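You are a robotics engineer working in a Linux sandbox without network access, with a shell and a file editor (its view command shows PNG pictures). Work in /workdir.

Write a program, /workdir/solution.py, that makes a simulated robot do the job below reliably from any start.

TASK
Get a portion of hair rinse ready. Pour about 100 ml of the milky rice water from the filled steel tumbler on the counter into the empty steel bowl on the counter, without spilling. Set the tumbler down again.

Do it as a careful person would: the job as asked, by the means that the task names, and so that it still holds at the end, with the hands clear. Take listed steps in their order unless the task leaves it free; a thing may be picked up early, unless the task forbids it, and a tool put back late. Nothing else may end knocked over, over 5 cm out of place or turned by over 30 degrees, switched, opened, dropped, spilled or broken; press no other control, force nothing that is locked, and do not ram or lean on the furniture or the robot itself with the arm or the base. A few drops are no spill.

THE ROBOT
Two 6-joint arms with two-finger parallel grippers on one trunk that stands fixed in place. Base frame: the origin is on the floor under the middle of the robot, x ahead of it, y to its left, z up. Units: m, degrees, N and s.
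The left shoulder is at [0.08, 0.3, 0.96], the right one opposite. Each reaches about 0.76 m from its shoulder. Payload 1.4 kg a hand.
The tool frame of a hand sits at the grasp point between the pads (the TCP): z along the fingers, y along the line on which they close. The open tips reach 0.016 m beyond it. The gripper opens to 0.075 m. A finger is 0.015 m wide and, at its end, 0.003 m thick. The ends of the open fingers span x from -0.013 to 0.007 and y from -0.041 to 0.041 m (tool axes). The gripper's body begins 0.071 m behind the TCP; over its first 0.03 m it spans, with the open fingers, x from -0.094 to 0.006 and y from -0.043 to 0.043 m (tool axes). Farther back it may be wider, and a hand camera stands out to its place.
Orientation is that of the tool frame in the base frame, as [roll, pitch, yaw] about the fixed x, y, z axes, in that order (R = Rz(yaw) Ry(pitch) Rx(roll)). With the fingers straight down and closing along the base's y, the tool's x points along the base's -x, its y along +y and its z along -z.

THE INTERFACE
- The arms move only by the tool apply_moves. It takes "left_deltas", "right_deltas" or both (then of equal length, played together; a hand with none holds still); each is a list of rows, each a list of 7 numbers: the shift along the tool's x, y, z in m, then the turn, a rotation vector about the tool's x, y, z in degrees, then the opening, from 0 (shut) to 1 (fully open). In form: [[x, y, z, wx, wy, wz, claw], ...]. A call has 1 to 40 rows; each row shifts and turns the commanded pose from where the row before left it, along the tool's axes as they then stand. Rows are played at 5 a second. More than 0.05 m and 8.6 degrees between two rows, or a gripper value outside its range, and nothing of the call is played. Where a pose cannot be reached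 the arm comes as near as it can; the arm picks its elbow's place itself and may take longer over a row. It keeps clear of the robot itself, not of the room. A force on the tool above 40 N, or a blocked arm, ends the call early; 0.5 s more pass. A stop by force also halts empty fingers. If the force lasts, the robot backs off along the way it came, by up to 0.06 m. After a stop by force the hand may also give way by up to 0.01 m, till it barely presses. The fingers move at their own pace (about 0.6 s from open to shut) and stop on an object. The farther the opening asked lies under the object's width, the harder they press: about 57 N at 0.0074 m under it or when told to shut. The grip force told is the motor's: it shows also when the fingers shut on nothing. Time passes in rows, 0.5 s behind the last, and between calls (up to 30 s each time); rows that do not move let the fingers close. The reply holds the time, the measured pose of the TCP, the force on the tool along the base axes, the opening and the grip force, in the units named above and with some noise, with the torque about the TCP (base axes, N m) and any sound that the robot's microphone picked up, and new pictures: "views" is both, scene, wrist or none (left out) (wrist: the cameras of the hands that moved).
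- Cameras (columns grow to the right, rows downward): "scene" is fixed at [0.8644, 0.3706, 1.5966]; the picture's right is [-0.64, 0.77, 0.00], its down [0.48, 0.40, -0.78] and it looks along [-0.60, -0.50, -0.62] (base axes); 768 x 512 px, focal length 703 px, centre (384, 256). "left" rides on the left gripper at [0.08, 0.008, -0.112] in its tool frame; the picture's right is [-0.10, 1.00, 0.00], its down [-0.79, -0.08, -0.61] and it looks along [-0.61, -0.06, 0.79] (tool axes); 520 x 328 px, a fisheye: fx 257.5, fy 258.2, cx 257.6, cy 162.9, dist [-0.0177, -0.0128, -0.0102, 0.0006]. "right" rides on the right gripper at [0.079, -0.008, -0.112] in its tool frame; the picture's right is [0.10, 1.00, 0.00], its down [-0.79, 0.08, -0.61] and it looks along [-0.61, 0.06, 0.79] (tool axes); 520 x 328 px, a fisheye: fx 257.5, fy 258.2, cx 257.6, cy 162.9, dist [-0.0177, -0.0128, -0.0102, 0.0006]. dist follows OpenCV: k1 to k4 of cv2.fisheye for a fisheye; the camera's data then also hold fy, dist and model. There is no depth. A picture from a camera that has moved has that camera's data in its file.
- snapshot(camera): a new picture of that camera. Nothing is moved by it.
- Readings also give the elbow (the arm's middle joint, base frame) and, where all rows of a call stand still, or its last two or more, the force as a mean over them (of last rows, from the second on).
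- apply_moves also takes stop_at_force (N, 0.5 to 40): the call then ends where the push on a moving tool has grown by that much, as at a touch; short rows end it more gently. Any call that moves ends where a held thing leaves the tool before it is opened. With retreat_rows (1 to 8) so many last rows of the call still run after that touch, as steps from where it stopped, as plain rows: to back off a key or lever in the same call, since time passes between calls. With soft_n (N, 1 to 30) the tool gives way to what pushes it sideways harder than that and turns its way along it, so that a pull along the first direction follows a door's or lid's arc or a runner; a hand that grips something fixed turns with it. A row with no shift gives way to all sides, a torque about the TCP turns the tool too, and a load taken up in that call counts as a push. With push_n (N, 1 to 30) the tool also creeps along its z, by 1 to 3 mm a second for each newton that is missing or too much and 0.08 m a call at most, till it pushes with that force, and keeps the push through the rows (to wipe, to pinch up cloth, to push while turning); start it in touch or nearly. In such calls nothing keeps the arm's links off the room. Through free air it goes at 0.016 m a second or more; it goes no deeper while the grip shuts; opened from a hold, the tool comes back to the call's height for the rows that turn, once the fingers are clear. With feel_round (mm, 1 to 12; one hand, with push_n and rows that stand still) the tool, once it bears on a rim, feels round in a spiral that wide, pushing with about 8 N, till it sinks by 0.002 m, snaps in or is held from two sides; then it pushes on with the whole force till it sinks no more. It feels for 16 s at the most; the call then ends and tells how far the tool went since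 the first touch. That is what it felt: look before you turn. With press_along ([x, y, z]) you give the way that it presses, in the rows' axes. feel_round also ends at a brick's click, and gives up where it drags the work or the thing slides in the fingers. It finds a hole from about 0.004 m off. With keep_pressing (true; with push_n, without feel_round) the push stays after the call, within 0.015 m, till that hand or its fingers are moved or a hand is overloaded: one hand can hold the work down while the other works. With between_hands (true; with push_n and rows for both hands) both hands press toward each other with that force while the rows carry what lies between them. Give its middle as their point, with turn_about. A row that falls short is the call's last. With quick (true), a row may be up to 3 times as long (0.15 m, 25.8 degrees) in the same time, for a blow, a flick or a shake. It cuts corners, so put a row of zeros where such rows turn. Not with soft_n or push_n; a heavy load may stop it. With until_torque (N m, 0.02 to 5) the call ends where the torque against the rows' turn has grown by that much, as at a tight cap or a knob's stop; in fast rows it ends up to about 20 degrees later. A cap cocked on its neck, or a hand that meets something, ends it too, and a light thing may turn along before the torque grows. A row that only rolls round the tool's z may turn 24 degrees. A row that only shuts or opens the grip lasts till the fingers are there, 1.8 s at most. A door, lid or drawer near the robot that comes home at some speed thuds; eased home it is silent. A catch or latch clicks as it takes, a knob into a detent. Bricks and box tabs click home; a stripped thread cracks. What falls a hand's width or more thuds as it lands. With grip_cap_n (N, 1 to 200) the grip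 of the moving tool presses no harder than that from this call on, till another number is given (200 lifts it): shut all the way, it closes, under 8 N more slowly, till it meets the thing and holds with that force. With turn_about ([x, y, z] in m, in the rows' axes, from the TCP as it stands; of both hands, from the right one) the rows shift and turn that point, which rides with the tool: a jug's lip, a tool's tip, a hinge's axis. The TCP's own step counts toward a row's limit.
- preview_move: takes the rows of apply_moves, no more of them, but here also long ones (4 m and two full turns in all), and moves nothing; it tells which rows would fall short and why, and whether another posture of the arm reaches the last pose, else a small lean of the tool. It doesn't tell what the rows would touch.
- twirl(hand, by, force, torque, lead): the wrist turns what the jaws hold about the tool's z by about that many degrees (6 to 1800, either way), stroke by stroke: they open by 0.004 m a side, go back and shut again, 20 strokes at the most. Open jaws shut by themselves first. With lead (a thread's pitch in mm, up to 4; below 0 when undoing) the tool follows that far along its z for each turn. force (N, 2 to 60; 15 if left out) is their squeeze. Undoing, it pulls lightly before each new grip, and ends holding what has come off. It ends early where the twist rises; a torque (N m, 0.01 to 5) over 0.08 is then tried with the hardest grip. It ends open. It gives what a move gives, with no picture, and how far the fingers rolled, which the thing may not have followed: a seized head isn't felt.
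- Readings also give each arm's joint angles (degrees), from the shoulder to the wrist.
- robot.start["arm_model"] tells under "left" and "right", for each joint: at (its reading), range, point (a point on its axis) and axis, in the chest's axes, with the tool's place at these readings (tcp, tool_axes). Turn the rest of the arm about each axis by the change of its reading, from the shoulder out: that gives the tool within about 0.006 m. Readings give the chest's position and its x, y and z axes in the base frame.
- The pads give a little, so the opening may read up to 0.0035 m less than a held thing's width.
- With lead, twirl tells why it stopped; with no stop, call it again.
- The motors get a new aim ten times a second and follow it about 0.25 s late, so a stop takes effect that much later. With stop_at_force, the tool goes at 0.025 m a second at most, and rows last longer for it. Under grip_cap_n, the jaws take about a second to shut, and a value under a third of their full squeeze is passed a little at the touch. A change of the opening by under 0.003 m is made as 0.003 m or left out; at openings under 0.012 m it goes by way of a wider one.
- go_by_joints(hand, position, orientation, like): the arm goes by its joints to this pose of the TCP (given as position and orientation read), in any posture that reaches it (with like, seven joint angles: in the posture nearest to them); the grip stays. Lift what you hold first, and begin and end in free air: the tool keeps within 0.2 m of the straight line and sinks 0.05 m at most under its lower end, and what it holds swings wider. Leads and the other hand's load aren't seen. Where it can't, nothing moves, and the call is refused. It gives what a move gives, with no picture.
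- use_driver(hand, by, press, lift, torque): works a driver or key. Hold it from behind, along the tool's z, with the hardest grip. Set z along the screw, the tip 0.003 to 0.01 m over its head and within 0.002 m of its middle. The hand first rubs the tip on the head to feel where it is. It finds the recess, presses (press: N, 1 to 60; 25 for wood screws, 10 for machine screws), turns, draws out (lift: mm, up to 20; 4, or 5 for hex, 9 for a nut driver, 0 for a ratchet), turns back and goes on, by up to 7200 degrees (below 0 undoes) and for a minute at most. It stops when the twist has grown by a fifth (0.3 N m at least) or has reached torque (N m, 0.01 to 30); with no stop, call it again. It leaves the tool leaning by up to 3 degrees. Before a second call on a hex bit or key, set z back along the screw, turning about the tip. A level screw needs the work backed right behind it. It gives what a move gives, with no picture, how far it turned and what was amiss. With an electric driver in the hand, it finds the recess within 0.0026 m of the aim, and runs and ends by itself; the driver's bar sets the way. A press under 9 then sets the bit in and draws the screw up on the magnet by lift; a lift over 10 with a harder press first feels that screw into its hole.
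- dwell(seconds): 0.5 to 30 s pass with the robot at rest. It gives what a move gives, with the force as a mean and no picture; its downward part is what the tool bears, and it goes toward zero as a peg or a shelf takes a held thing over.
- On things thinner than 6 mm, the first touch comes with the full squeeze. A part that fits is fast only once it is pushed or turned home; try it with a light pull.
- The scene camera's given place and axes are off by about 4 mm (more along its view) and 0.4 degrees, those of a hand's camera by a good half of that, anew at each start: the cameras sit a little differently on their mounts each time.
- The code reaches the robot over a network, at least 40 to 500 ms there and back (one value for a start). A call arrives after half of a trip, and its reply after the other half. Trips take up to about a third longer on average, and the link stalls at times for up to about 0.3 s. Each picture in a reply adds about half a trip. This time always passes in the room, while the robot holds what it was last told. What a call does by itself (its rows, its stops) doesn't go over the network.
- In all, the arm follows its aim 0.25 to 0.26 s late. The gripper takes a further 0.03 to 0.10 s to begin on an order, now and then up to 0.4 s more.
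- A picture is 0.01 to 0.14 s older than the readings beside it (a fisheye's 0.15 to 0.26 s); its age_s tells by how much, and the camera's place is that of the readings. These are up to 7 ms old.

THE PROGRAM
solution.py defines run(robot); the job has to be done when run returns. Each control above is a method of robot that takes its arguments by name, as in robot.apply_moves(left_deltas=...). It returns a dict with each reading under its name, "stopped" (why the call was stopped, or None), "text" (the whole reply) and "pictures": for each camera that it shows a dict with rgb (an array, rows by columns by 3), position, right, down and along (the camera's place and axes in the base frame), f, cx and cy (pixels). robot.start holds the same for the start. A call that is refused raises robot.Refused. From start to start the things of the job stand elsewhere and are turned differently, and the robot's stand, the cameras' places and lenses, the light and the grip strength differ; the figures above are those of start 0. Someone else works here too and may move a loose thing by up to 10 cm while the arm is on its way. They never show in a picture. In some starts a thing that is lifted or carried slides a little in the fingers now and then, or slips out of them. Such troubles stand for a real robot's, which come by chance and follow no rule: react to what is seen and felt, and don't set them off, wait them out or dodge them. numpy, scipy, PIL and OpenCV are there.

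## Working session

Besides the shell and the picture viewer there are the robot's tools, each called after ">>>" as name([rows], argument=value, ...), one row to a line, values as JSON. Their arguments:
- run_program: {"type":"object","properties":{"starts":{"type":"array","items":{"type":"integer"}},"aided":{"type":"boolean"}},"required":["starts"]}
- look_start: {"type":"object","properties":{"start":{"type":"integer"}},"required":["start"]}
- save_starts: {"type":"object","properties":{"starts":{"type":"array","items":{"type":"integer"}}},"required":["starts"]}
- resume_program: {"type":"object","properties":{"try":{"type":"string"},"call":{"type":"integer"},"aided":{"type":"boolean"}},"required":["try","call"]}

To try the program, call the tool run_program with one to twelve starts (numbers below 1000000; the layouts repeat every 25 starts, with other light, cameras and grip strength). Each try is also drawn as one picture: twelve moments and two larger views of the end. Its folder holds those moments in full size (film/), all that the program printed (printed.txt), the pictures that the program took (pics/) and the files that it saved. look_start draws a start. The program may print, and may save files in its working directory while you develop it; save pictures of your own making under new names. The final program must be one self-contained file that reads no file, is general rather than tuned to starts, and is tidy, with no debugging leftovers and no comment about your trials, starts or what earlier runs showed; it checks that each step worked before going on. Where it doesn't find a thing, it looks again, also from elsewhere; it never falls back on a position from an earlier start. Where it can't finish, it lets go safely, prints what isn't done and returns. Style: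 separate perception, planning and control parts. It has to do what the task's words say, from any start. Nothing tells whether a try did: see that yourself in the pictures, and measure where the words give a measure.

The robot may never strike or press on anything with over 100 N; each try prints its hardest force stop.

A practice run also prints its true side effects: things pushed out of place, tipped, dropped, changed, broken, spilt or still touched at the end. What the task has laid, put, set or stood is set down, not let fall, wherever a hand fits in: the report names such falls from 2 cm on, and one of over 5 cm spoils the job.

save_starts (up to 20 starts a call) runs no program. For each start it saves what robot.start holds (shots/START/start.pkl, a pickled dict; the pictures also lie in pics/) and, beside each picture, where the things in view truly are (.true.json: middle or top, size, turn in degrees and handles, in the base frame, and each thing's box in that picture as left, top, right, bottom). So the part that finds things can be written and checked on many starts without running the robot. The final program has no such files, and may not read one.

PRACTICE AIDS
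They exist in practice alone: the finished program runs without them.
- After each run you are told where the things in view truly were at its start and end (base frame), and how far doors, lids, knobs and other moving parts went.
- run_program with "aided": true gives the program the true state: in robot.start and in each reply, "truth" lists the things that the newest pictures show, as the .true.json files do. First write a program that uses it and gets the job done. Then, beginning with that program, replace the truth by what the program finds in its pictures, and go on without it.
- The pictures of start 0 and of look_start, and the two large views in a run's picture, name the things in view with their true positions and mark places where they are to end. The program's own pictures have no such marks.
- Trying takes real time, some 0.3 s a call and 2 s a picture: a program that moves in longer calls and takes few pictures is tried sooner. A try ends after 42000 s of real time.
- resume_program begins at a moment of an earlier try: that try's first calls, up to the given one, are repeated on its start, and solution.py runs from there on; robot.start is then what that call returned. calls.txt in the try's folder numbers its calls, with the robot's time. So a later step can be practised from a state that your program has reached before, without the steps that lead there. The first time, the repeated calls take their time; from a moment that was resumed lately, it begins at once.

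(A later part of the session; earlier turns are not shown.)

```bash
cd /workdir && wc -l src/*.py && cat src/a_models.py src/c_planning.py
```

```text
  175 src/a_models.py
  273 src/b_perception.py
  250 src/c_planning.py
  470 src/d_control.py
 1168 total
"""Pour about 100 ml of rice water from the steel tumbler into the steel bowl.

The vessels are found by their rims. The liquid line inside the tumbler tells how much it
holds, and its shape tells how far it has to be tilted to give up the portion. When it stands
on the counter again the line is read once more, and a short portion is topped up.

Units are metres, degrees, seconds and millilitres.
"""
from dataclasses import dataclass
from itertools import product

import cv2
import numpy as np
from scipy import ndimage
from scipy.optimize import least_squares
from scipy.spatial.transform import Rotation

# ======================================================================================
# Geometry and models
# ======================================================================================

PORTION = 100.0
COUNTER_HEIGHT = 0.88
UP = np.array([0.0, 0.0, 1.0])


class Trouble(Exception):
    """A step did not work."""


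def unit(vector):
    return vector / (np.linalg.norm(vector, axis=-1, keepdims=True) + 1e-12)


def turn(axis, angle):
    """Rotation matrices about an axis, for one angle or an array of them."""
    return Rotation.from_rotvec(np.radians(angle)[..., None] * unit(np.asarray(axis, float))).as_matrix()


def align(source, target):
    """The smallest rotation that takes one direction to another."""
    return turn(np.cross(source, target), angle_between(source, target))


def angle_between(a, b):
    return np.degrees(np.arctan2(np.linalg.norm(np.cross(a, b)), np.dot(a, b)))


def direction(heading):
    return np.array([np.cos(np.radians(heading)), np.sin(np.radians(heading)), 0.0])


def heading_of(vector):
    return np.degrees(np.arctan2(vector[1], vector[0]))


def spacing(a, b):
    """Horizontal distance."""
    return np.linalg.norm((a - b)[..., :2], axis=-1)


def circle(centre, radius, normal=UP, count=120):
    first = unit(np.cross([0.0, 1.0, 0.0], normal))
    angles = np.linspace(0, 2 * np.pi, count, endpoint=False)[:, None]
    return centre + radius * (np.cos(angles) * first + np.sin(angles) * np.cross(normal, first))


@dataclass(frozen=True)
class Pose:
    position: np.ndarray
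    axes: np.ndarray

    def carry(self, points):
        """From this frame to the base frame."""
        return self.position + points @ self.axes.T

    def local(self, points):
        """From the base frame to this frame."""
        return (points - self.position) @ self.axes

    def shifted(self, offset):
        return Pose(self.position + offset, self.axes)

    def toward(self, other, share):
        swing = Rotation.from_matrix(self.axes.T @ other.axes).as_rotvec()
        return Pose(self.position + share * (other.position - self.position),
                    self.axes @ Rotation.from_rotvec(share * swing).as_matrix())

    def gap(self, other):
        """Distance and angle to another pose."""
        return (np.linalg.norm(other.position - self.position),
                np.degrees(Rotation.from_matrix(self.axes.T @ other.axes).magnitude()))


@dataclass(frozen=True)
class Rim:
    """The mouth of a vessel: its centre and the direction in which it opens."""
    centre: np.ndarray
    normal: np.ndarray


@dataclass(frozen=True)
class Vessel:
    name: str
    radius: float
    height: float

    @property
    def top(self):
        return COUNTER_HEIGHT + self.height


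TUMBLER = Vessel("tumbler", 0.036, 0.095)
BOWL = Vessel("bowl", 0.0678, 0.053)
TAPER = 0.094
SHEET = 0.0006
LIP_RADIUS = 0.0352
CAPACITY = 0.92e6  # millilitres that the tumbler takes for each cubic metre of its plain cone
CLING_ANGLE = 1.7  # the liquid clings to the lip as if the tilt were so much less


def outer_radius(depth):
    """Of the tumbler's wall, so far under its rim."""
    return 0.0253 + TAPER * (TUMBLER.height - depth)


def inner_radius(depth):
    return outer_radius(depth) - SHEET


SLICE = 0.00025
DEPTHS = np.arange(SLICE / 2, TUMBLER.height - 0.001, SLICE)


def volume_under(depth):
    """What the upright tumbler holds when the liquid stands so far under its rim."""
    return CAPACITY * SLICE * np.sum(np.pi * inner_radius(DEPTHS[DEPTHS > depth]) ** 2)


def volume_kept(tilt):
    """What the tumbler can hold at this tilt."""
    radius = inner_radius(DEPTHS)
    shore = np.clip((LIP_RADIUS - DEPTHS / np.tan(np.radians(tilt))) / radius, -1, 1)
    return CAPACITY * SLICE * np.sum(radius ** 2 * (np.arccos(shore) - shore * np.sqrt(1 - shore ** 2)))


def tilt_keeping(volume):
    tilts = np.arange(90.0, 4.0, -1.0)
    return float(np.interp(volume, [volume_kept(tilt) for tilt in tilts], tilts))


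def tumbler_points(mouth):
    depths = np.linspace(0, TUMBLER.height, 13)
    return np.vstack([circle(mouth.centre - depth * mouth.normal,
                             outer_radius(depth) if depth else TUMBLER.radius, mouth.normal, 16)
                      for depth in depths])


def finger_points(opening, side):
    """Corners of a finger in the tool frame."""
    corners = np.array([[0.007, 0.0, 0.016], [-0.013, 0.0, 0.016], [0.007, 0.003, 0.016],
                        [-0.013, 0.003, 0.016], [0.013, 0.0, -0.03], [0.012, 0.015, -0.03],
                        [0.01, 0.02, -0.05], [0.006, 0.0, -0.071], [0.006, 0.025, -0.071],
                        [-0.06, 0.0, -0.071], [-0.06, 0.015, -0.071]])
    return (corners + [0, opening / 2, 0]) * [1, side, 1]


def hand_points(opening=0.075):
    """Corners of the fingers, the gripper's body, the camera and the wrist in the tool frame."""
    body = list(product((0.006, -0.044, -0.094), (-0.043, 0.043), (-0.071, -0.101)))
    camera = list(product((0.09,), (-0.018, 0.018), (-0.1, -0.125)))
    wrist = list(product((-0.004, -0.084), (-0.035, 0.035), (-0.2,)))
    return np.vstack([finger_points(opening, 1), finger_points(opening, -1), body, camera, wrist])


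# ======================================================================================
# Planning
# ======================================================================================

SIDES = {"right": 1, "left": -1}
JOINT_LOW = np.array([-148.0, -88.0, 2.0, -88.0, 2.0, -118.0])
JOINT_HIGH = np.array([173.0, 118.0, 175.0, 88.0, 178.0, 118.0])
LEVEL_HAND = np.array([[0.0, 0.0, 1.0], [0.0, 1.0, 0.0], [-1.0, 0.0, 0.0]])
ENOUGH_MARGIN = 0.012
LEAST_MARGIN = 0.004
GRASP_PITCH = 28.0
GRASP_DEPTH = 0.044
STAND_OFF = 0.06
RIM_CLEARANCE = 0.016
CARRY_CLEARANCE = 0.032


def arm_base(side):
    return np.array([0.06, -0.3 * SIDES[side], 0.96])


def reach_margin(side, position, axes):
    """Room left to full stretch or to a joint's limit (1.5 mm a degree), for stacks of poses."""
    wrist = position - 0.166 * axes[..., 2] - 0.044 * axes[..., 0] - arm_base(side)
    swing = np.arctan2(wrist[..., 1], wrist[..., 0])
    local = np.swapaxes(turn(UP, np.degrees(swing)), -1, -2) @ axes
    slope = np.arctan2(-local[..., 2, 2], local[..., 0, 2])
    upward = np.sin(slope)[..., None] * local[..., 0, :] + np.cos(slope)[..., None] * local[..., 2, :]
    out = np.hypot(wrist[..., 0], wrist[..., 1]) - 0.02 - 0.074 * np.cos(slope)
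    up = wrist[..., 2] + 0.074 * np.sin(slope)
    upper, fore, stretch = 0.264, np.hypot(0.245, 0.06), np.hypot(out, up)
    bend = np.arccos(np.clip((stretch ** 2 - upper ** 2 - fore ** 2) / (2 * upper * fore), -1, 1))
    shoulder = np.arctan2(out, up) - np.arctan2(fore * np.sin(bend), upper + fore * np.cos(bend))
    elbow = bend + np.arctan2(0.06, 0.245)
    mirror = SIDES[side]
    joints = np.degrees(np.stack([mirror * swing, shoulder, elbow, slope - shoulder - elbow + np.pi / 2,
                                  np.pi / 2 - mirror * np.arcsin(np.clip(local[..., 1, 2], -1, 1)),
                                  mirror * np.arctan2(upward[..., 1], -upward[..., 0])], -1))
    to_limits = np.minimum(joints - JOINT_LOW, JOINT_HIGH - joints).min(-1)
    return np.minimum(0.0015 * to_limits, upper + fore - stretch)


def path_margin(side, path):
    return reach_margin(side, np.array([pose.position for pose in path]),
                        np.array([pose.axes for pose in path])).min()


def hand_axes(heading, pitch, roll=0.0):
    """Tool axes for fingers that point this way; unrolled, the camera is underneath."""
    return turn(UP, heading) @ turn([0, 1, 0], pitch) @ turn([1, 0, 0], roll) @ LEVEL_HAND


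def straight_path(start, end, speed=0.12, turn_speed=30.0):
    """Poses at 5 a second that set out and arrive gently."""
    distance, angle = start.gap(end)
    count = max(2, int(np.ceil(7.5 * max(distance / speed, angle / turn_speed))))
    return [start.toward(end, share * share * (3 - 2 * share)) for share in np.arange(1, count + 1) / count]


def ready_pose(side, heading):
    """High up and drawn in."""
    return Pose(arm_base(side) + 0.28 * direction(heading) + 0.14 * UP, hand_axes(heading, 60.0))


def parked_pose(side):
    return ready_pose(side, -35.0 * SIDES[side])


def free_route(side, start, end):
    """A path for the empty hand that the arm can follow and that stays above the vessels."""
    def lowest(pose):
        return pose.carry(hand_points())[:, 2].min()

    floor = min(TUMBLER.top + 0.03, lowest(start), lowest(end)) - 0.005
    first, last = (ready_pose(side, heading_of(pose.position - arm_base(side))) for pose in (start, end))
    hump = start.toward(end, 0.5).shifted(0.03 * UP)
    for stops in ([], [hump], [first], [last], [first, last]):
        poses = [start, *stops, end]
        path = [pose for a, b in zip(poses, poses[1:]) for pose in straight_path(a, b, 0.2, 38.0)]
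        if path_margin(side, path) > 0.002 and min(map(lowest, path)) > floor:
            return path
    raise Trouble("there is no way for the hand to its next place")


def viewpoint(side, camera, target, elevation, distance):
    """A hand pose whose camera looks down on the target about so steeply, from about so far."""
    spots = np.radians([(0, 10), (0, 17), (-15, 17), (15, 17), (-28, 14), (28, 14), (-36, 8), (36, 8)])
    rays = np.c_[np.sin(spots[:, 0]) * np.cos(spots[:, 1]), -np.sin(spots[:, 1]),
                 np.cos(spots[:, 0]) * np.cos(spots[:, 1])] @ camera.axes.T
    veer, pitch, roll, spot, farther = np.array(list(product(
        (-15, 0, 15), range(10, 91, 5), range(-100, 101, 25), range(len(spots)), (0, 0.02, 0.04, 0.07, 0.11)))).T
    axes = hand_axes(heading_of(target - arm_base(side)) + veer, pitch, roll)
    sight = np.einsum("nij,nj->ni", axes, rays[spot.astype(int)])
    position = target - (distance + farther)[:, None] * sight - axes @ camera.position
    lowest = position[:, 2] + (axes[:, 2] @ hand_points().T).min(1)
    cost = (np.abs(np.degrees(np.arcsin(-sight[:, 2])) - elevation) + 120 * farther + 0.06 * np.abs(roll)
            + 0.05 * np.abs(veer) + 3 * np.abs(spots[spot.astype(int), 0]))
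    cost[(reach_margin(side, position, axes) < 0.02) | (lowest < TUMBLER.top + 0.038)] = np.inf
    best = np.argmin(cost)
    if np.isinf(cost[best]):
        raise Trouble("the camera cannot be brought to look there")
    return Pose(position[best], axes[best])


def grasp_pose(tumbler, heading):
    """From the side, with the camera between hand and counter."""
    return Pose(tumbler - GRASP_DEPTH * UP, hand_axes(heading, GRASP_PITCH))


def upright_axes(mouth, heading):
    """Tool axes that keep the tumbler upright; mouth is its rim in the tool frame."""
    axes = align(mouth.normal, UP)
    return turn(UP, heading - heading_of(axes[:, 2])) @ axes


def standing_pose(mouth, tumbler, heading):
    axes = upright_axes(mouth, heading)
    return Pose(tumbler - axes @ mouth.centre, axes)


def sighting_pose(tumbler, heading):
    """On the way to the grasp, the last pose from which the whole rim shows."""
    return Pose(tumbler + 0.065 * UP - 0.06 * direction(heading), hand_axes(heading, 40.0))


def backed_off(grasp, rise=0.0):
    return grasp.shifted(rise * UP - STAND_OFF * direction(heading_of(grasp.axes[:, 2])))


def lifted(side, grasp):
    """So high that the tumbler passes over the bowl; drawn in only if the arm is nearly stretched."""
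    above = grasp.shifted((BOWL.height + CARRY_CLEARANCE) * UP)
    drawn_in = np.clip(0.025 - path_margin(side, [above]), 0, 0.02)
    return above.shifted(-drawn_in * direction(heading_of(grasp.axes[:, 2])))


def taking_weight(aim):
    """The aim that just raises the tumbler; it allows for the soft joints giving under the load."""
    heading = heading_of(aim.axes[:, 2])
    return Pose(aim.position + 0.035 * UP + 0.006 * direction(heading), turn(direction(heading - 90), 3.0) @ aim.axes)


def bowl_clearance(points, bowl):
    return np.hypot(np.maximum(spacing(points, bowl) - BOWL.radius, 0), np.maximum(points[:, 2] - bowl[2], 0)).min()


def plan_grasp(side, tumbler, bowl):
    """The best heading from which to take or put down the tumbler, and the margin that it leaves."""
    corners = hand_points()
    hand = np.vstack([corners, (corners[:, None] + corners).reshape(-1, 3)[::3] / 2])
    options = []
    for veer in range(-60, 61, 10):
        heading = heading_of(tumbler - arm_base(side)) + veer
        grasp = grasp_pose(tumbler, heading)
        low = [grasp, grasp.toward(backed_off(grasp), 0.5), backed_off(grasp)]
        reach = path_margin(side, [*low, backed_off(grasp, 0.1), lifted(side, grasp),
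                                   sighting_pose(tumbler, heading)])
        clearance = min(bowl_clearance(pose.carry(hand), bowl) for pose in low)
        margin = min(reach, clearance - 0.003, 0.03)
        options.append((margin - 0.0001 * abs(veer), margin, heading))
    _, margin, heading = max(options)
    return heading, margin


@dataclass(frozen=True)
class Pour:
    """A way to pour: where the hand points, and how far aside from that the tumbler tips."""
    heading: float
    aside: float

    def pose(self, mouth, bowl, tilt, high=0.0):
        """The hand's pose at this tilt.

        With high at 0 the lip is as low over the bowl as is safe. While the wall is steep, the
        first liquid may run down it, so the foot is kept over the bowl too. With high at 1 the
        hand is drawn back to where its camera sees the bowl, and clears it wherever it stands.
        """
        onward = direction(self.heading + self.aside)
        tipping = turn(np.cross(UP, onward), tilt)
        axes = tipping @ upright_axes(mouth, self.heading)
        lip = axes @ mouth.centre + LIP_RADIUS * tipping @ onward
        past_middle = np.interp(tilt, [52, 68], [0.02, -0.005])
        position = bowl + past_middle * onward - lip
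        points = position + np.vstack([tumbler_points(mouth), hand_points(0.062)]) @ axes.T
        outside = np.maximum(spacing(points, bowl) - BOWL.radius - 0.008, 0)
        low_lift = np.max(bowl[2] + np.maximum(RIM_CLEARANCE - outside, -0.02) - points[:, 2])
        high_lift = bowl[2] + CARRY_CLEARANCE - points[:, 2].min()
        drawn_back = (high_lift - low_lift) * UP - 0.03 * direction(self.heading) - (0.047 + past_middle) * onward
        return Pose(position + low_lift * UP + high * drawn_back, axes)


def nominal_mouth():
    grasp = grasp_pose(np.zeros(3), 0.0)
    return Rim(grasp.local(np.zeros(3)), UP @ grasp.axes)


def pour_tilts(held, keep):
    """The tilts at which to look for the bowl, to come down over it, and to stop."""
    onset = tilt_keeping(held)
    return float(np.clip(onset - 15, 0, 32)), onset - 7, tilt_keeping(keep)


def plan_pour(side, mouth, bowl, tilts, like=None):
    """The best way to pour with this arm, and the margin that it leaves.

    The tumbler tips sideways and forward, so that the stream passes in front of the fingers
    and the hand's camera sees the bowl.
    """
    options = []
    for veer, aside in product(range(-40, 41, 10), (-72, -60, -48, 48, 60, 72)):
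        pour = Pour(heading_of(bowl - arm_base(side)) + veer, aside)
        poses = [pour.pose(mouth, bowl, tilt) for tilt in np.linspace(tilts[1], tilts[2] + 4, 3)]
        margin = min(path_margin(side, [pour.pose(mouth, bowl, tilts[0], high=1), *poses]), 0.03)
        awkward = abs(veer) + 5 * abs(abs(aside) - 60) + 10 * (aside * SIDES[side] < 0)
        if like is not None:
            awkward += abs(pour.heading - like.heading) + abs(aside - like.aside)
        options.append((margin - 0.0001 * awkward, margin, pour))
    _, margin, pour = max(options, key=lambda option: option[0])
    return pour, margin


def plan_arms(tumbler, bowl, tilts):
    """Which arm takes the tumbler, and None if it also pours, else where it leaves it for the other."""
    grasps = {side: plan_grasp(side, tumbler, bowl)[1] for side in SIDES}
    pours = {side: plan_pour(side, nominal_mouth(), bowl, tilts)[1] for side in SIDES}
    side = max(SIDES, key=lambda each: min(grasps[each], pours[each]) - 0.01 * spacing(tumbler, arm_base(each)))
    direct = min(grasps[side], pours[side])
    taker, pourer = max(SIDES, key=grasps.get), max(SIDES, key=pours.get)
    if direct < ENOUGH_MARGIN and taker != pourer:
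        onward = unit((bowl - tumbler) * [1, 1, 0])
        spots = [tumbler + way * onward for way in np.arange(0, max(spacing(tumbler, bowl) - 0.15, 0.001), 0.02)]
        margins = [min(plan_grasp(each, spot, bowl)[1] for each in SIDES) for spot in spots]
        if min(max(margins), grasps[taker], pours[pourer]) > max(direct, LEAST_MARGIN):
            return taker, spots[np.argmax(margins)]
    if direct < LEAST_MARGIN:
        raise Trouble("the vessels are out of reach")
    return side, None


def plan_setting_down(side, wanted, bowl):
    """The free place nearest to the wanted one, no nearer to the counter's edge, and the heading for it."""
    offsets = sorted(product((0, 0.03, 0.06), np.arange(-0.1, 0.101, 0.02), (0,)), key=np.linalg.norm)
    for spot in wanted + np.array(offsets):
        if spacing(spot, bowl) > BOWL.radius + TUMBLER.radius + 0.005:
            heading, margin = plan_grasp(side, spot, bowl)
            if margin > LEAST_MARGIN:
                return spot, heading
    return wanted, plan_grasp(side, wanted, bowl)[0]
```

```bash
cd /workdir && cat src/d_control.py
```

```text
# ======================================================================================
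# Control
# ======================================================================================

class Arm:
    """One arm. Its poses and pictures are corrected for how far the hand truly leans from its reading."""

    def __init__(self, robot, side):
        self.robot, self.side = robot, side
        self.readings = dict(robot.start)
        self.lean = np.eye(3)
        self.aim = self.pose
        self.claw = 1.0
        view = View(robot.start["pictures"][side])
        self.camera = Pose(self.aim.local(view.eye), self.aim.axes.T @ view.axes)

    @property
    def pose(self):
        axes = Rotation.from_euler("xyz", self.readings[f"{self.side}_orientation"], degrees=True).as_matrix()
        return Pose(np.array(self.readings[f"{self.side}_position"]), self.lean @ axes)

    @property
    def opening(self):
        return self.readings[f"{self.side}_width"]

    def relean(self, rotation):
        self.lean = rotation @ self.lean
        self.aim = Pose(self.aim.position, rotation @ self.aim.axes)

    def level_by(self, rim):
        """Take a standing vessel's rim as level; gives where its centre then lies."""
        rotation = align(rim.normal, UP)
        self.relean(rotation)
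        return self.pose.position + rotation @ (rim.centre - self.pose.position)

    def as_read(self, pose):
        return Pose(pose.position, self.lean.T @ pose.axes)

    def allowing_for_lag(self, target):
        """The aim that brings the hand to the target if it trails its aim as it does now."""
        pose = self.pose
        return Pose(target.position + self.aim.position - pose.position, self.aim.axes @ pose.axes.T @ target.axes)

    def follow(self, path, rest=2):
        """Play a path of aims, five a second, and rest at its end for so many rows."""
        margin = path_margin(self.side, [self.as_read(pose) for pose in path])
        if margin < min(0.0005, path_margin(self.side, [self.as_read(self.aim)]) - 0.002):
            raise Trouble("a move is out of the arm's reach")
        path = list(path) + [path[-1]] * rest
        for first in range(0, len(path), 40):
            poses = [self.aim] + path[first:first + 40]
            rows = [[*a.local(b.position), *Rotation.from_matrix(a.axes.T @ b.axes).as_rotvec(degrees=True), self.claw]
                    for a, b in zip(poses, poses[1:])]
            try:
                reply = self.robot.apply_moves(**{f"{self.side}_deltas": np.array(rows).tolist()})
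            except self.robot.Refused as refusal:
                raise Trouble(f"a move was refused: {refusal}") from refusal
            self.readings.update(reply)
            self.aim = poses[-1]
            if reply["stopped"]:
                self.aim = self.pose
                raise Trouble(f"the arm was stopped: {reply['stopped']}")

    def move(self, target, speed=0.1, exact=False, rest=2):
        """Go straight to a pose; with exact, allow for the lag."""
        aim = self.allowing_for_lag(target) if exact else target
        self.follow(straight_path(self.aim, aim, speed), rest)

    def rise_to(self, height):
        if self.pose.position[2] < height:
            self.move(self.aim.shifted((height - self.pose.position[2]) * UP), rest=0)

    def travel(self, target):
        """Go to a pose with the empty hand, above the vessels."""
        route = free_route(self.side, self.as_read(self.aim), self.as_read(target))
        self.follow([Pose(pose.position, self.lean @ pose.axes) for pose in route])

    def grip(self, claw):
        self.claw = claw
        self.follow([self.aim], rest=5)

    def look(self):
        """A picture from the hand's camera, without the hand itself."""
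        view = View(self.robot.snapshot(camera=self.side)["pictures"][self.side])
        view.swing(self.lean, self.pose.position)
        view.hide_hand(self.pose, self.opening)
        return view


@dataclass
class Hold:
    """How the tumbler lies in the hand, where it was taken from and how the hand leant there."""
    mouth: Rim
    opening: float
    home: np.ndarray
    lean: np.ndarray


class Job:
    TOLERANCE = 10.0
    SWEEP = [(0.5, 0.1), (0.5, -0.15), (0.5, 0.3), (0.5, -0.38), (0.64, 0.1), (0.64, -0.15)]

    def __init__(self, robot):
        self.robot = robot
        self.arms = {side: Arm(robot, side) for side in SIDES}
        self.arm = None
        self.places = {}
        self.scene_sights = {}
        self.ruled_out = []
        self.hold = None
        self.held = None
        self.poured = 0.0
        self.stop_tilt = None
        self.extra_tilt = CLING_ANGLE

    # ---- the job as a whole ----

    def perform(self):
        for side, arm in self.arms.items():
            arm.rise_to(TUMBLER.top + 0.015)
            arm.travel(parked_pose(side))
        trouble = None
        for _ in range(10):
            try:
                if self.advance():
                    self.use(None)
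                    return
            except Trouble as latest:
                trouble = latest
                print(f"A step failed: {trouble}.")
                self.make_safe()
        self.use(None)
        raise trouble or Trouble("the portion stays short")

    def advance(self):
        """Gauge the tumbler; unless the portion is complete, take it, pour and put it down."""
        for vessel in (BOWL, TUMBLER):
            if vessel not in self.places:
                self.seek(vessel)
        if self.stop_tilt is not None:
            self.gauge()
        if self.poured > PORTION - self.TOLERANCE:
            return True
        self.use(self.choose_arm()[0])
        self.inspect(BOWL, 42, 0.27)
        if self.held is None:
            self.gauge()
        else:
            self.inspect(TUMBLER, 42, 0.21)
        if self.held < 5:
            raise Trouble("the tumbler is empty")
        side, handover = self.choose_arm()
        if side != self.arm.side:
            self.use(side)
            self.inspect(TUMBLER, 42, 0.21)
        self.take()
        if handover is None:
            self.pour()
        self.put_down(handover)
        return False

    def tilts(self):
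        held = 1.3 * PORTION if self.held is None else self.held
        look, low, stop = pour_tilts(held, max(held - PORTION + self.poured, 0))
        return look, low, stop + self.extra_tilt

    def choose_arm(self):
        return plan_arms(self.places[TUMBLER], self.places[BOWL], self.tilts())

    def use(self, side):
        """Make this arm the working one, and park the other."""
        if self.arm is not None and self.arm.side != side:
            self.arm.travel(parked_pose(self.arm.side))
        self.arm = self.arms.get(side)

    def make_safe(self):
        """After trouble: the tumbler on the counter, the hand open and above the vessels."""
        for _ in range(4):
            try:
                if self.hold is not None:
                    self.put_down()
                elif self.arm is not None and self.arm.claw < 1:
                    self.arm.rise_to(TUMBLER.top + 0.06)
                    self.arm.grip(1.0)
                elif self.arm is not None and self.arm.pose.position[2] < TUMBLER.top + 0.02:
                    self.back_away()
                return
            except Trouble as trouble:
                print(f"Getting clear failed: {trouble}.")
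        raise Trouble("the hand cannot get clear")

    # ---- finding and gauging ----

    def scan_scene(self):
        """Where the fixed camera shows the vessels."""
        view = View(self.robot.snapshot(camera="scene")["pictures"]["scene"])
        shown = {}
        for vessel in (BOWL, TUMBLER):
            for place in scene_places(view, vessel):
                if any(other == vessel and spacing(place, sight) < 0.02 for other, sight in self.ruled_out):
                    continue
                if BOWL not in shown or not lies_within(view, place, shown[BOWL]):
                    shown[vessel] = place
                    break
        return shown

    def bowl_has_moved(self):
        """Whether the fixed camera shows the bowl at a new place, which is then noted."""
        sight = self.scan_scene().get(BOWL)
        if sight is None:
            return False
        known = (self.places[BOWL], self.scene_sights.get(BOWL, self.places[BOWL]))
        self.scene_sights[BOWL] = sight
        if min(spacing(sight, place) for place in known) < 0.012:
            return False
        self.places[BOWL] = sight
        return True

    def spot(self, view, vessel, near, span):
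        """Find a vessel in a picture of the working hand, and note its place; gives its rim or None."""
        for rim in find_rims(view, vessel, near, span, tip=6.0):
            if vessel is BOWL or BOWL not in self.places or not lies_within(view, rim.centre, self.places[BOWL]):
                self.places[vessel] = self.arm.level_by(rim)
                return rim
        return None

    def seek(self, vessel):
        """Find a vessel anew: with the fixed camera, else with a hand's, from one place after another."""
        last = self.places.pop(vessel, None)
        for x, y in ([] if last is None else [last[:2]]) + self.SWEEP:
            shown = self.scan_scene()
            if vessel in shown:
                self.places[vessel] = self.scene_sights[vessel] = shown[vessel]
                return
            target = np.array([x, y, vessel.top])
            self.use("left" if y > 0 else "right")
            self.arm.travel(viewpoint(self.arm.side, self.arm.camera, target, 50, 0.28))
            if self.spot(self.arm.look(), vessel, target, 0.15):
                return
        self.ruled_out.clear()
        raise Trouble(f"the {vessel.name} is not to be seen standing on the counter")

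    def inspect(self, vessel, elevation, distance):
        """Have a close look at a vessel from above; gives the picture and the rim in it."""
        side = self.arm.side
        for _ in range(4):
            self.use(side)
            expected = self.places[vessel]
            target = np.r_[expected[:2], vessel.top]
            self.arm.travel(viewpoint(side, self.arm.camera, target, elevation, distance))
            view = self.arm.look()
            rim = self.spot(view, vessel, target, 0.045) or self.spot(view, vessel, target, 0.13)
            if rim is None:
                self.ruled_out.append((vessel, expected))
                self.seek(vessel)
            elif spacing(self.places[vessel], expected) < 0.035:
                return view, rim
        raise Trouble(f"the {vessel.name} does not show where it is looked for")

    def gauge(self):
        """Read the liquid line in the tumbler, and book what has gone from it in a pour."""
        after_pour = self.stop_tilt is not None
        deep_views = [(66, 0.17), (58, 0.16), (72, 0.19), (62, 0.15)]
        shallow_views = [(42, 0.21), (54, 0.17), (47, 0.16), (62, 0.17)]
        evidences = []
        for elevation, distance in deep_views if after_pour or self.poured else shallow_views:
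            evidences.append(liquid_line_evidence(*self.inspect(TUMBLER, elevation, distance)))
            depth, distinctness = liquid_depth(evidences)
            if len(evidences) >= 3 and distinctness > 1.8:
                break
        if distinctness < 1.2:
            raise Trouble("no liquid line shows in the tumbler")
        held = volume_under(depth)
        print(f"The tumbler holds {held:.0f} ml.")
        if after_pour:
            self.poured += max(self.held - held, 0)
            self.extra_tilt = float(np.clip(self.stop_tilt - tilt_keeping(held), -2, 6))
            self.stop_tilt = None
        self.held = held

    # ---- handling the tumbler ----

    def take(self):
        """Grasp the tumbler from the side and lift it."""
        arm = self.arm
        heading, _ = plan_grasp(arm.side, self.places[TUMBLER], self.places[BOWL])
        arm.travel(sighting_pose(self.places[TUMBLER], heading))
        if not self.spot(arm.look(), TUMBLER, self.places[TUMBLER], 0.025):
            raise Trouble("the tumbler is no longer where it was")
        if self.bowl_has_moved():
            raise Trouble("the bowl is no longer where it was")
        place = self.places[TUMBLER]
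        grasp = grasp_pose(place, heading)
        arm.follow(straight_path(arm.aim, backed_off(grasp, 0.07)) +
                   straight_path(backed_off(grasp, 0.07), backed_off(grasp, 0.008)))
        aside = direction(heading + 90)
        seen, score = fit_tumbler(arm.look(), Rim(place, UP), aside, (0.004, 0.004, 0.004), 1.0)
        if score < 0.5:
            raise Trouble("the tumbler is not in front of the fingers")
        place = place + aside * ((seen.centre - place) @ aside)
        grasp = grasp_pose(place, heading)
        for share in (0.25, 0.55, 0.8):
            arm.move(backed_off(grasp).toward(grasp, share), 0.05, exact=True, rest=0)
        arm.move(grasp, 0.05, exact=True)
        mouth = Rim(arm.pose.local(place) * [1, 0, 1], UP @ arm.pose.axes)
        arm.grip(0.0)
        if not 0.054 < arm.opening < 0.068:
            arm.grip(1.0)
            raise Trouble("the fingers missed the tumbler")
        self.hold = Hold(mouth, arm.opening, place, arm.lean)
        self.carry(straight_path(arm.aim, taking_weight(arm.aim), 0.05))
        self.carry_to(lifted(arm.side, grasp), 0.07)

    def carry(self, path, rest=2):
        """Follow a path of aims with the tumbler, and feel whether it is still held as before."""
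        try:
            self.arm.follow(path, rest)
        finally:
            self.feel_hold()

    def carry_to(self, target, speed=0.1, rest=2):
        self.carry(straight_path(self.arm.aim, self.arm.allowing_for_lag(target), speed, 22.0), rest)

    def feel_hold(self):
        """Notice a loss of the tumbler, or a slide.

        The opening tells of a slide: the squeeze drives the tapered wall up between the fingers,
        and the mouth tips away from the hand.
        """
        hold, opening = self.hold, self.arm.opening
        if opening < 0.045:
            self.hold = None
            if self.stop_tilt is None:
                self.held = None
            raise Trouble("the tumbler slipped from the fingers")
        narrowing = hold.opening - opening
        if abs(narrowing) > 0.0005:
            centre = hold.mouth.centre + narrowing / (4 * TAPER) * hold.mouth.normal
            tipping = turn([0, 1, 0], 900 * max(narrowing, 0))
            hold.mouth = Rim(tipping @ centre, tipping @ hold.mouth.normal)
            hold.opening = opening

    def mouth(self):
        """The held tumbler's rim in the base frame."""
        pose = self.arm.pose
        return Rim(pose.carry(self.hold.mouth.centre), pose.axes @ self.hold.mouth.normal)

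    def tilt(self):
        return angle_between(self.mouth().normal, UP)

    def look_past_tumbler(self):
        """See how the tumbler has rolled between the fingers; gives the picture without it."""
        view, pose, expected = self.arm.look(), self.arm.pose, self.mouth()
        seen, score = fit_tumbler(view, expected, pose.axes[:, 1], (0.004, 0.003, 0.008), 4.0)
        if score > 0.55 and angle_between(seen.normal, expected.normal) < 5:
            rolling = align(self.hold.mouth.normal, seen.normal @ pose.axes)
            self.hold.mouth = Rim(rolling @ self.hold.mouth.centre, rolling @ self.hold.mouth.normal)
        view.hide(tumbler_points(self.mouth()))
        return view

    def see_bowl(self, spans, levelling=False):
        """Find the bowl past the held tumbler; gives how far it is from where it was expected, or None.

        With levelling, its rim also tells how the hand leans in this posture.
        """
        view, expected, pivot = self.look_past_tumbler(), self.places[BOWL], self.arm.pose.position
        for span in spans:
            for rim in find_rims(view, BOWL, expected, span, tip=6.0 if levelling else 3.0):
                place = pivot + align(rim.normal, UP) @ (rim.centre - pivot)
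                place[2] = max(place[2], self.hold.home[2] - TUMBLER.height + BOWL.height)
                self.places[BOWL] = place
                if levelling:
                    self.arm.level_by(rim)
                return spacing(place, expected)
        return None

    def pouring_pose(self, pour, tilt, high=0.0):
        return pour.pose(self.hold.mouth, self.places[BOWL], tilt, high)

    def approach_bowl(self, tilts):
        """Bring the tumbler over the bowl by the hand's camera, tilted short of pouring; gives the way to pour."""
        look, low, _ = tilts
        pour = None
        for high in (1.0, 1.0, 1.3, 1.0, 1.3):
            pour, margin = plan_pour(self.arm.side, self.hold.mouth, self.places[BOWL], tilts, pour)
            if margin < LEAST_MARGIN:
                raise Trouble("the bowl is out of this arm's reach")
            self.carry_to(self.pouring_pose(pour, look, high))
            offset = self.see_bowl((0.04, 0.13), levelling=True)
            if offset is None:
                self.bowl_has_moved()
            elif offset < 0.025:
                self.carry_to(self.pouring_pose(pour, min(low, look + 8), 0.7), 0.05)
                if self.see_bowl((0.02,)) is not None:
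                    return pour
                self.carry_to(self.pouring_pose(pour, look, high), 0.05, rest=0)
        raise Trouble("the bowl does not show from the carrying hand")

    def tilt_path(self, pour, start, end, rate):
        """Aims that tilt the tumbler over the bowl at so many degrees a second."""
        tilts = np.linspace(start, end, max(int(np.ceil(5 * abs(end - start) / rate)), 3) + 1)[1:]
        return [self.arm.allowing_for_lag(self.pouring_pose(pour, tilt)) for tilt in tilts]

    def pour(self):
        """Tilt the tumbler till it can hold no more than is to stay in it, let it drain and right it."""
        tilts = look, low, stop = self.tilts()
        pour = self.approach_bowl(tilts)
        self.carry_to(self.pouring_pose(pour, low, 0.15), 0.05, rest=0)
        self.carry_to(self.pouring_pose(pour, low), 0.03, rest=0)
        self.stop_tilt = low
        try:
            nearly = max(stop - 5, low + 2)
            self.carry(self.tilt_path(pour, low, nearly, 6.0), rest=0)
            self.carry(self.tilt_path(pour, nearly, stop, 4.0), rest=5)
            if self.tilt() < stop - 0.6:
                self.carry(self.tilt_path(pour, self.tilt(), stop, 2.0), rest=3)
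            self.carry([self.arm.aim], rest=4)
        finally:
            if self.hold is not None:
                self.stop_tilt = self.tilt()
                back = self.tilt_path(pour, self.stop_tilt, min(low, self.stop_tilt - 20), 15.0)
                self.carry([pose.shifted(min(0.004 * count, 0.018) * UP) for count, pose in enumerate(back, 1)], rest=10)
        self.carry_to(self.pouring_pose(pour, look, 1.0), 0.06)
        if self.see_bowl((0.03,)) is None and self.bowl_has_moved():
            print("The bowl was moved around the time of pouring; some of the portion may have missed it.")

    def put_down(self, wanted=None):
        """Stand the tumbler on the counter, where it came from unless told otherwise, and let go."""
        arm = self.arm
        arm.relean(self.hold.lean @ arm.lean.T)
        spot, heading = plan_setting_down(arm.side, self.hold.home if wanted is None else wanted, self.places[BOWL])
        if spacing(self.mouth().centre, spot) > 0.03:
            rise = BOWL.top + CARRY_CLEARANCE - tumbler_points(self.mouth())[:, 2].min()
            if rise > 0.015:
                self.carry_to(arm.pose.shifted(rise * UP), rest=0)
            self.carry_to(lifted(arm.side, standing_pose(self.hold.mouth, spot, heading)), rest=0)
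        for height, speed in ((0.035, 0.07), (0.012, 0.04)):
            self.carry_to(standing_pose(self.hold.mouth, spot + height * UP, heading), speed, rest=1)
        self.lower_onto_counter()
        self.places[TUMBLER] = self.mouth().centre
        self.hold = None
        arm.grip(1.0)
        self.back_away()

    def lower_onto_counter(self):
        """Lower the aim step by step till the hand stops following it, then ease off."""
        arm = self.arm
        heights = [arm.pose.position[2]]
        while len(heights) < 3 or heights[-3] - heights[-1] > 0.0025:
            if len(heights) > 12:
                raise Trouble("the tumbler does not meet the counter")
            self.carry([arm.aim.shifted(-step * UP) for step in (0.002, 0.004)], rest=1)
            heights.append(arm.pose.position[2])
        self.carry([arm.aim.shifted(step * UP) for step in (0.003, 0.006)], rest=0)

    def back_away(self):
        """Draw the open fingers back from the tumbler, then up."""
        arm = self.arm
        behind = backed_off(arm.aim, 0.015)
        above = behind.shifted(max(TUMBLER.top + 0.065 - behind.position[2], 0) * UP)
        arm.follow(straight_path(arm.aim, behind, 0.06) + straight_path(behind, above), rest=0)


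def run(robot):
    job = Job(robot)
    try:
        job.perform()
        print(f"Done: about {job.poured:.0f} ml are in the bowl, and the tumbler stands on the counter.")
    except Trouble as trouble:
        print(f"Not done: {trouble}. About {job.poured:.0f} ml of {PORTION:.0f} are known to be in the bowl.")
```

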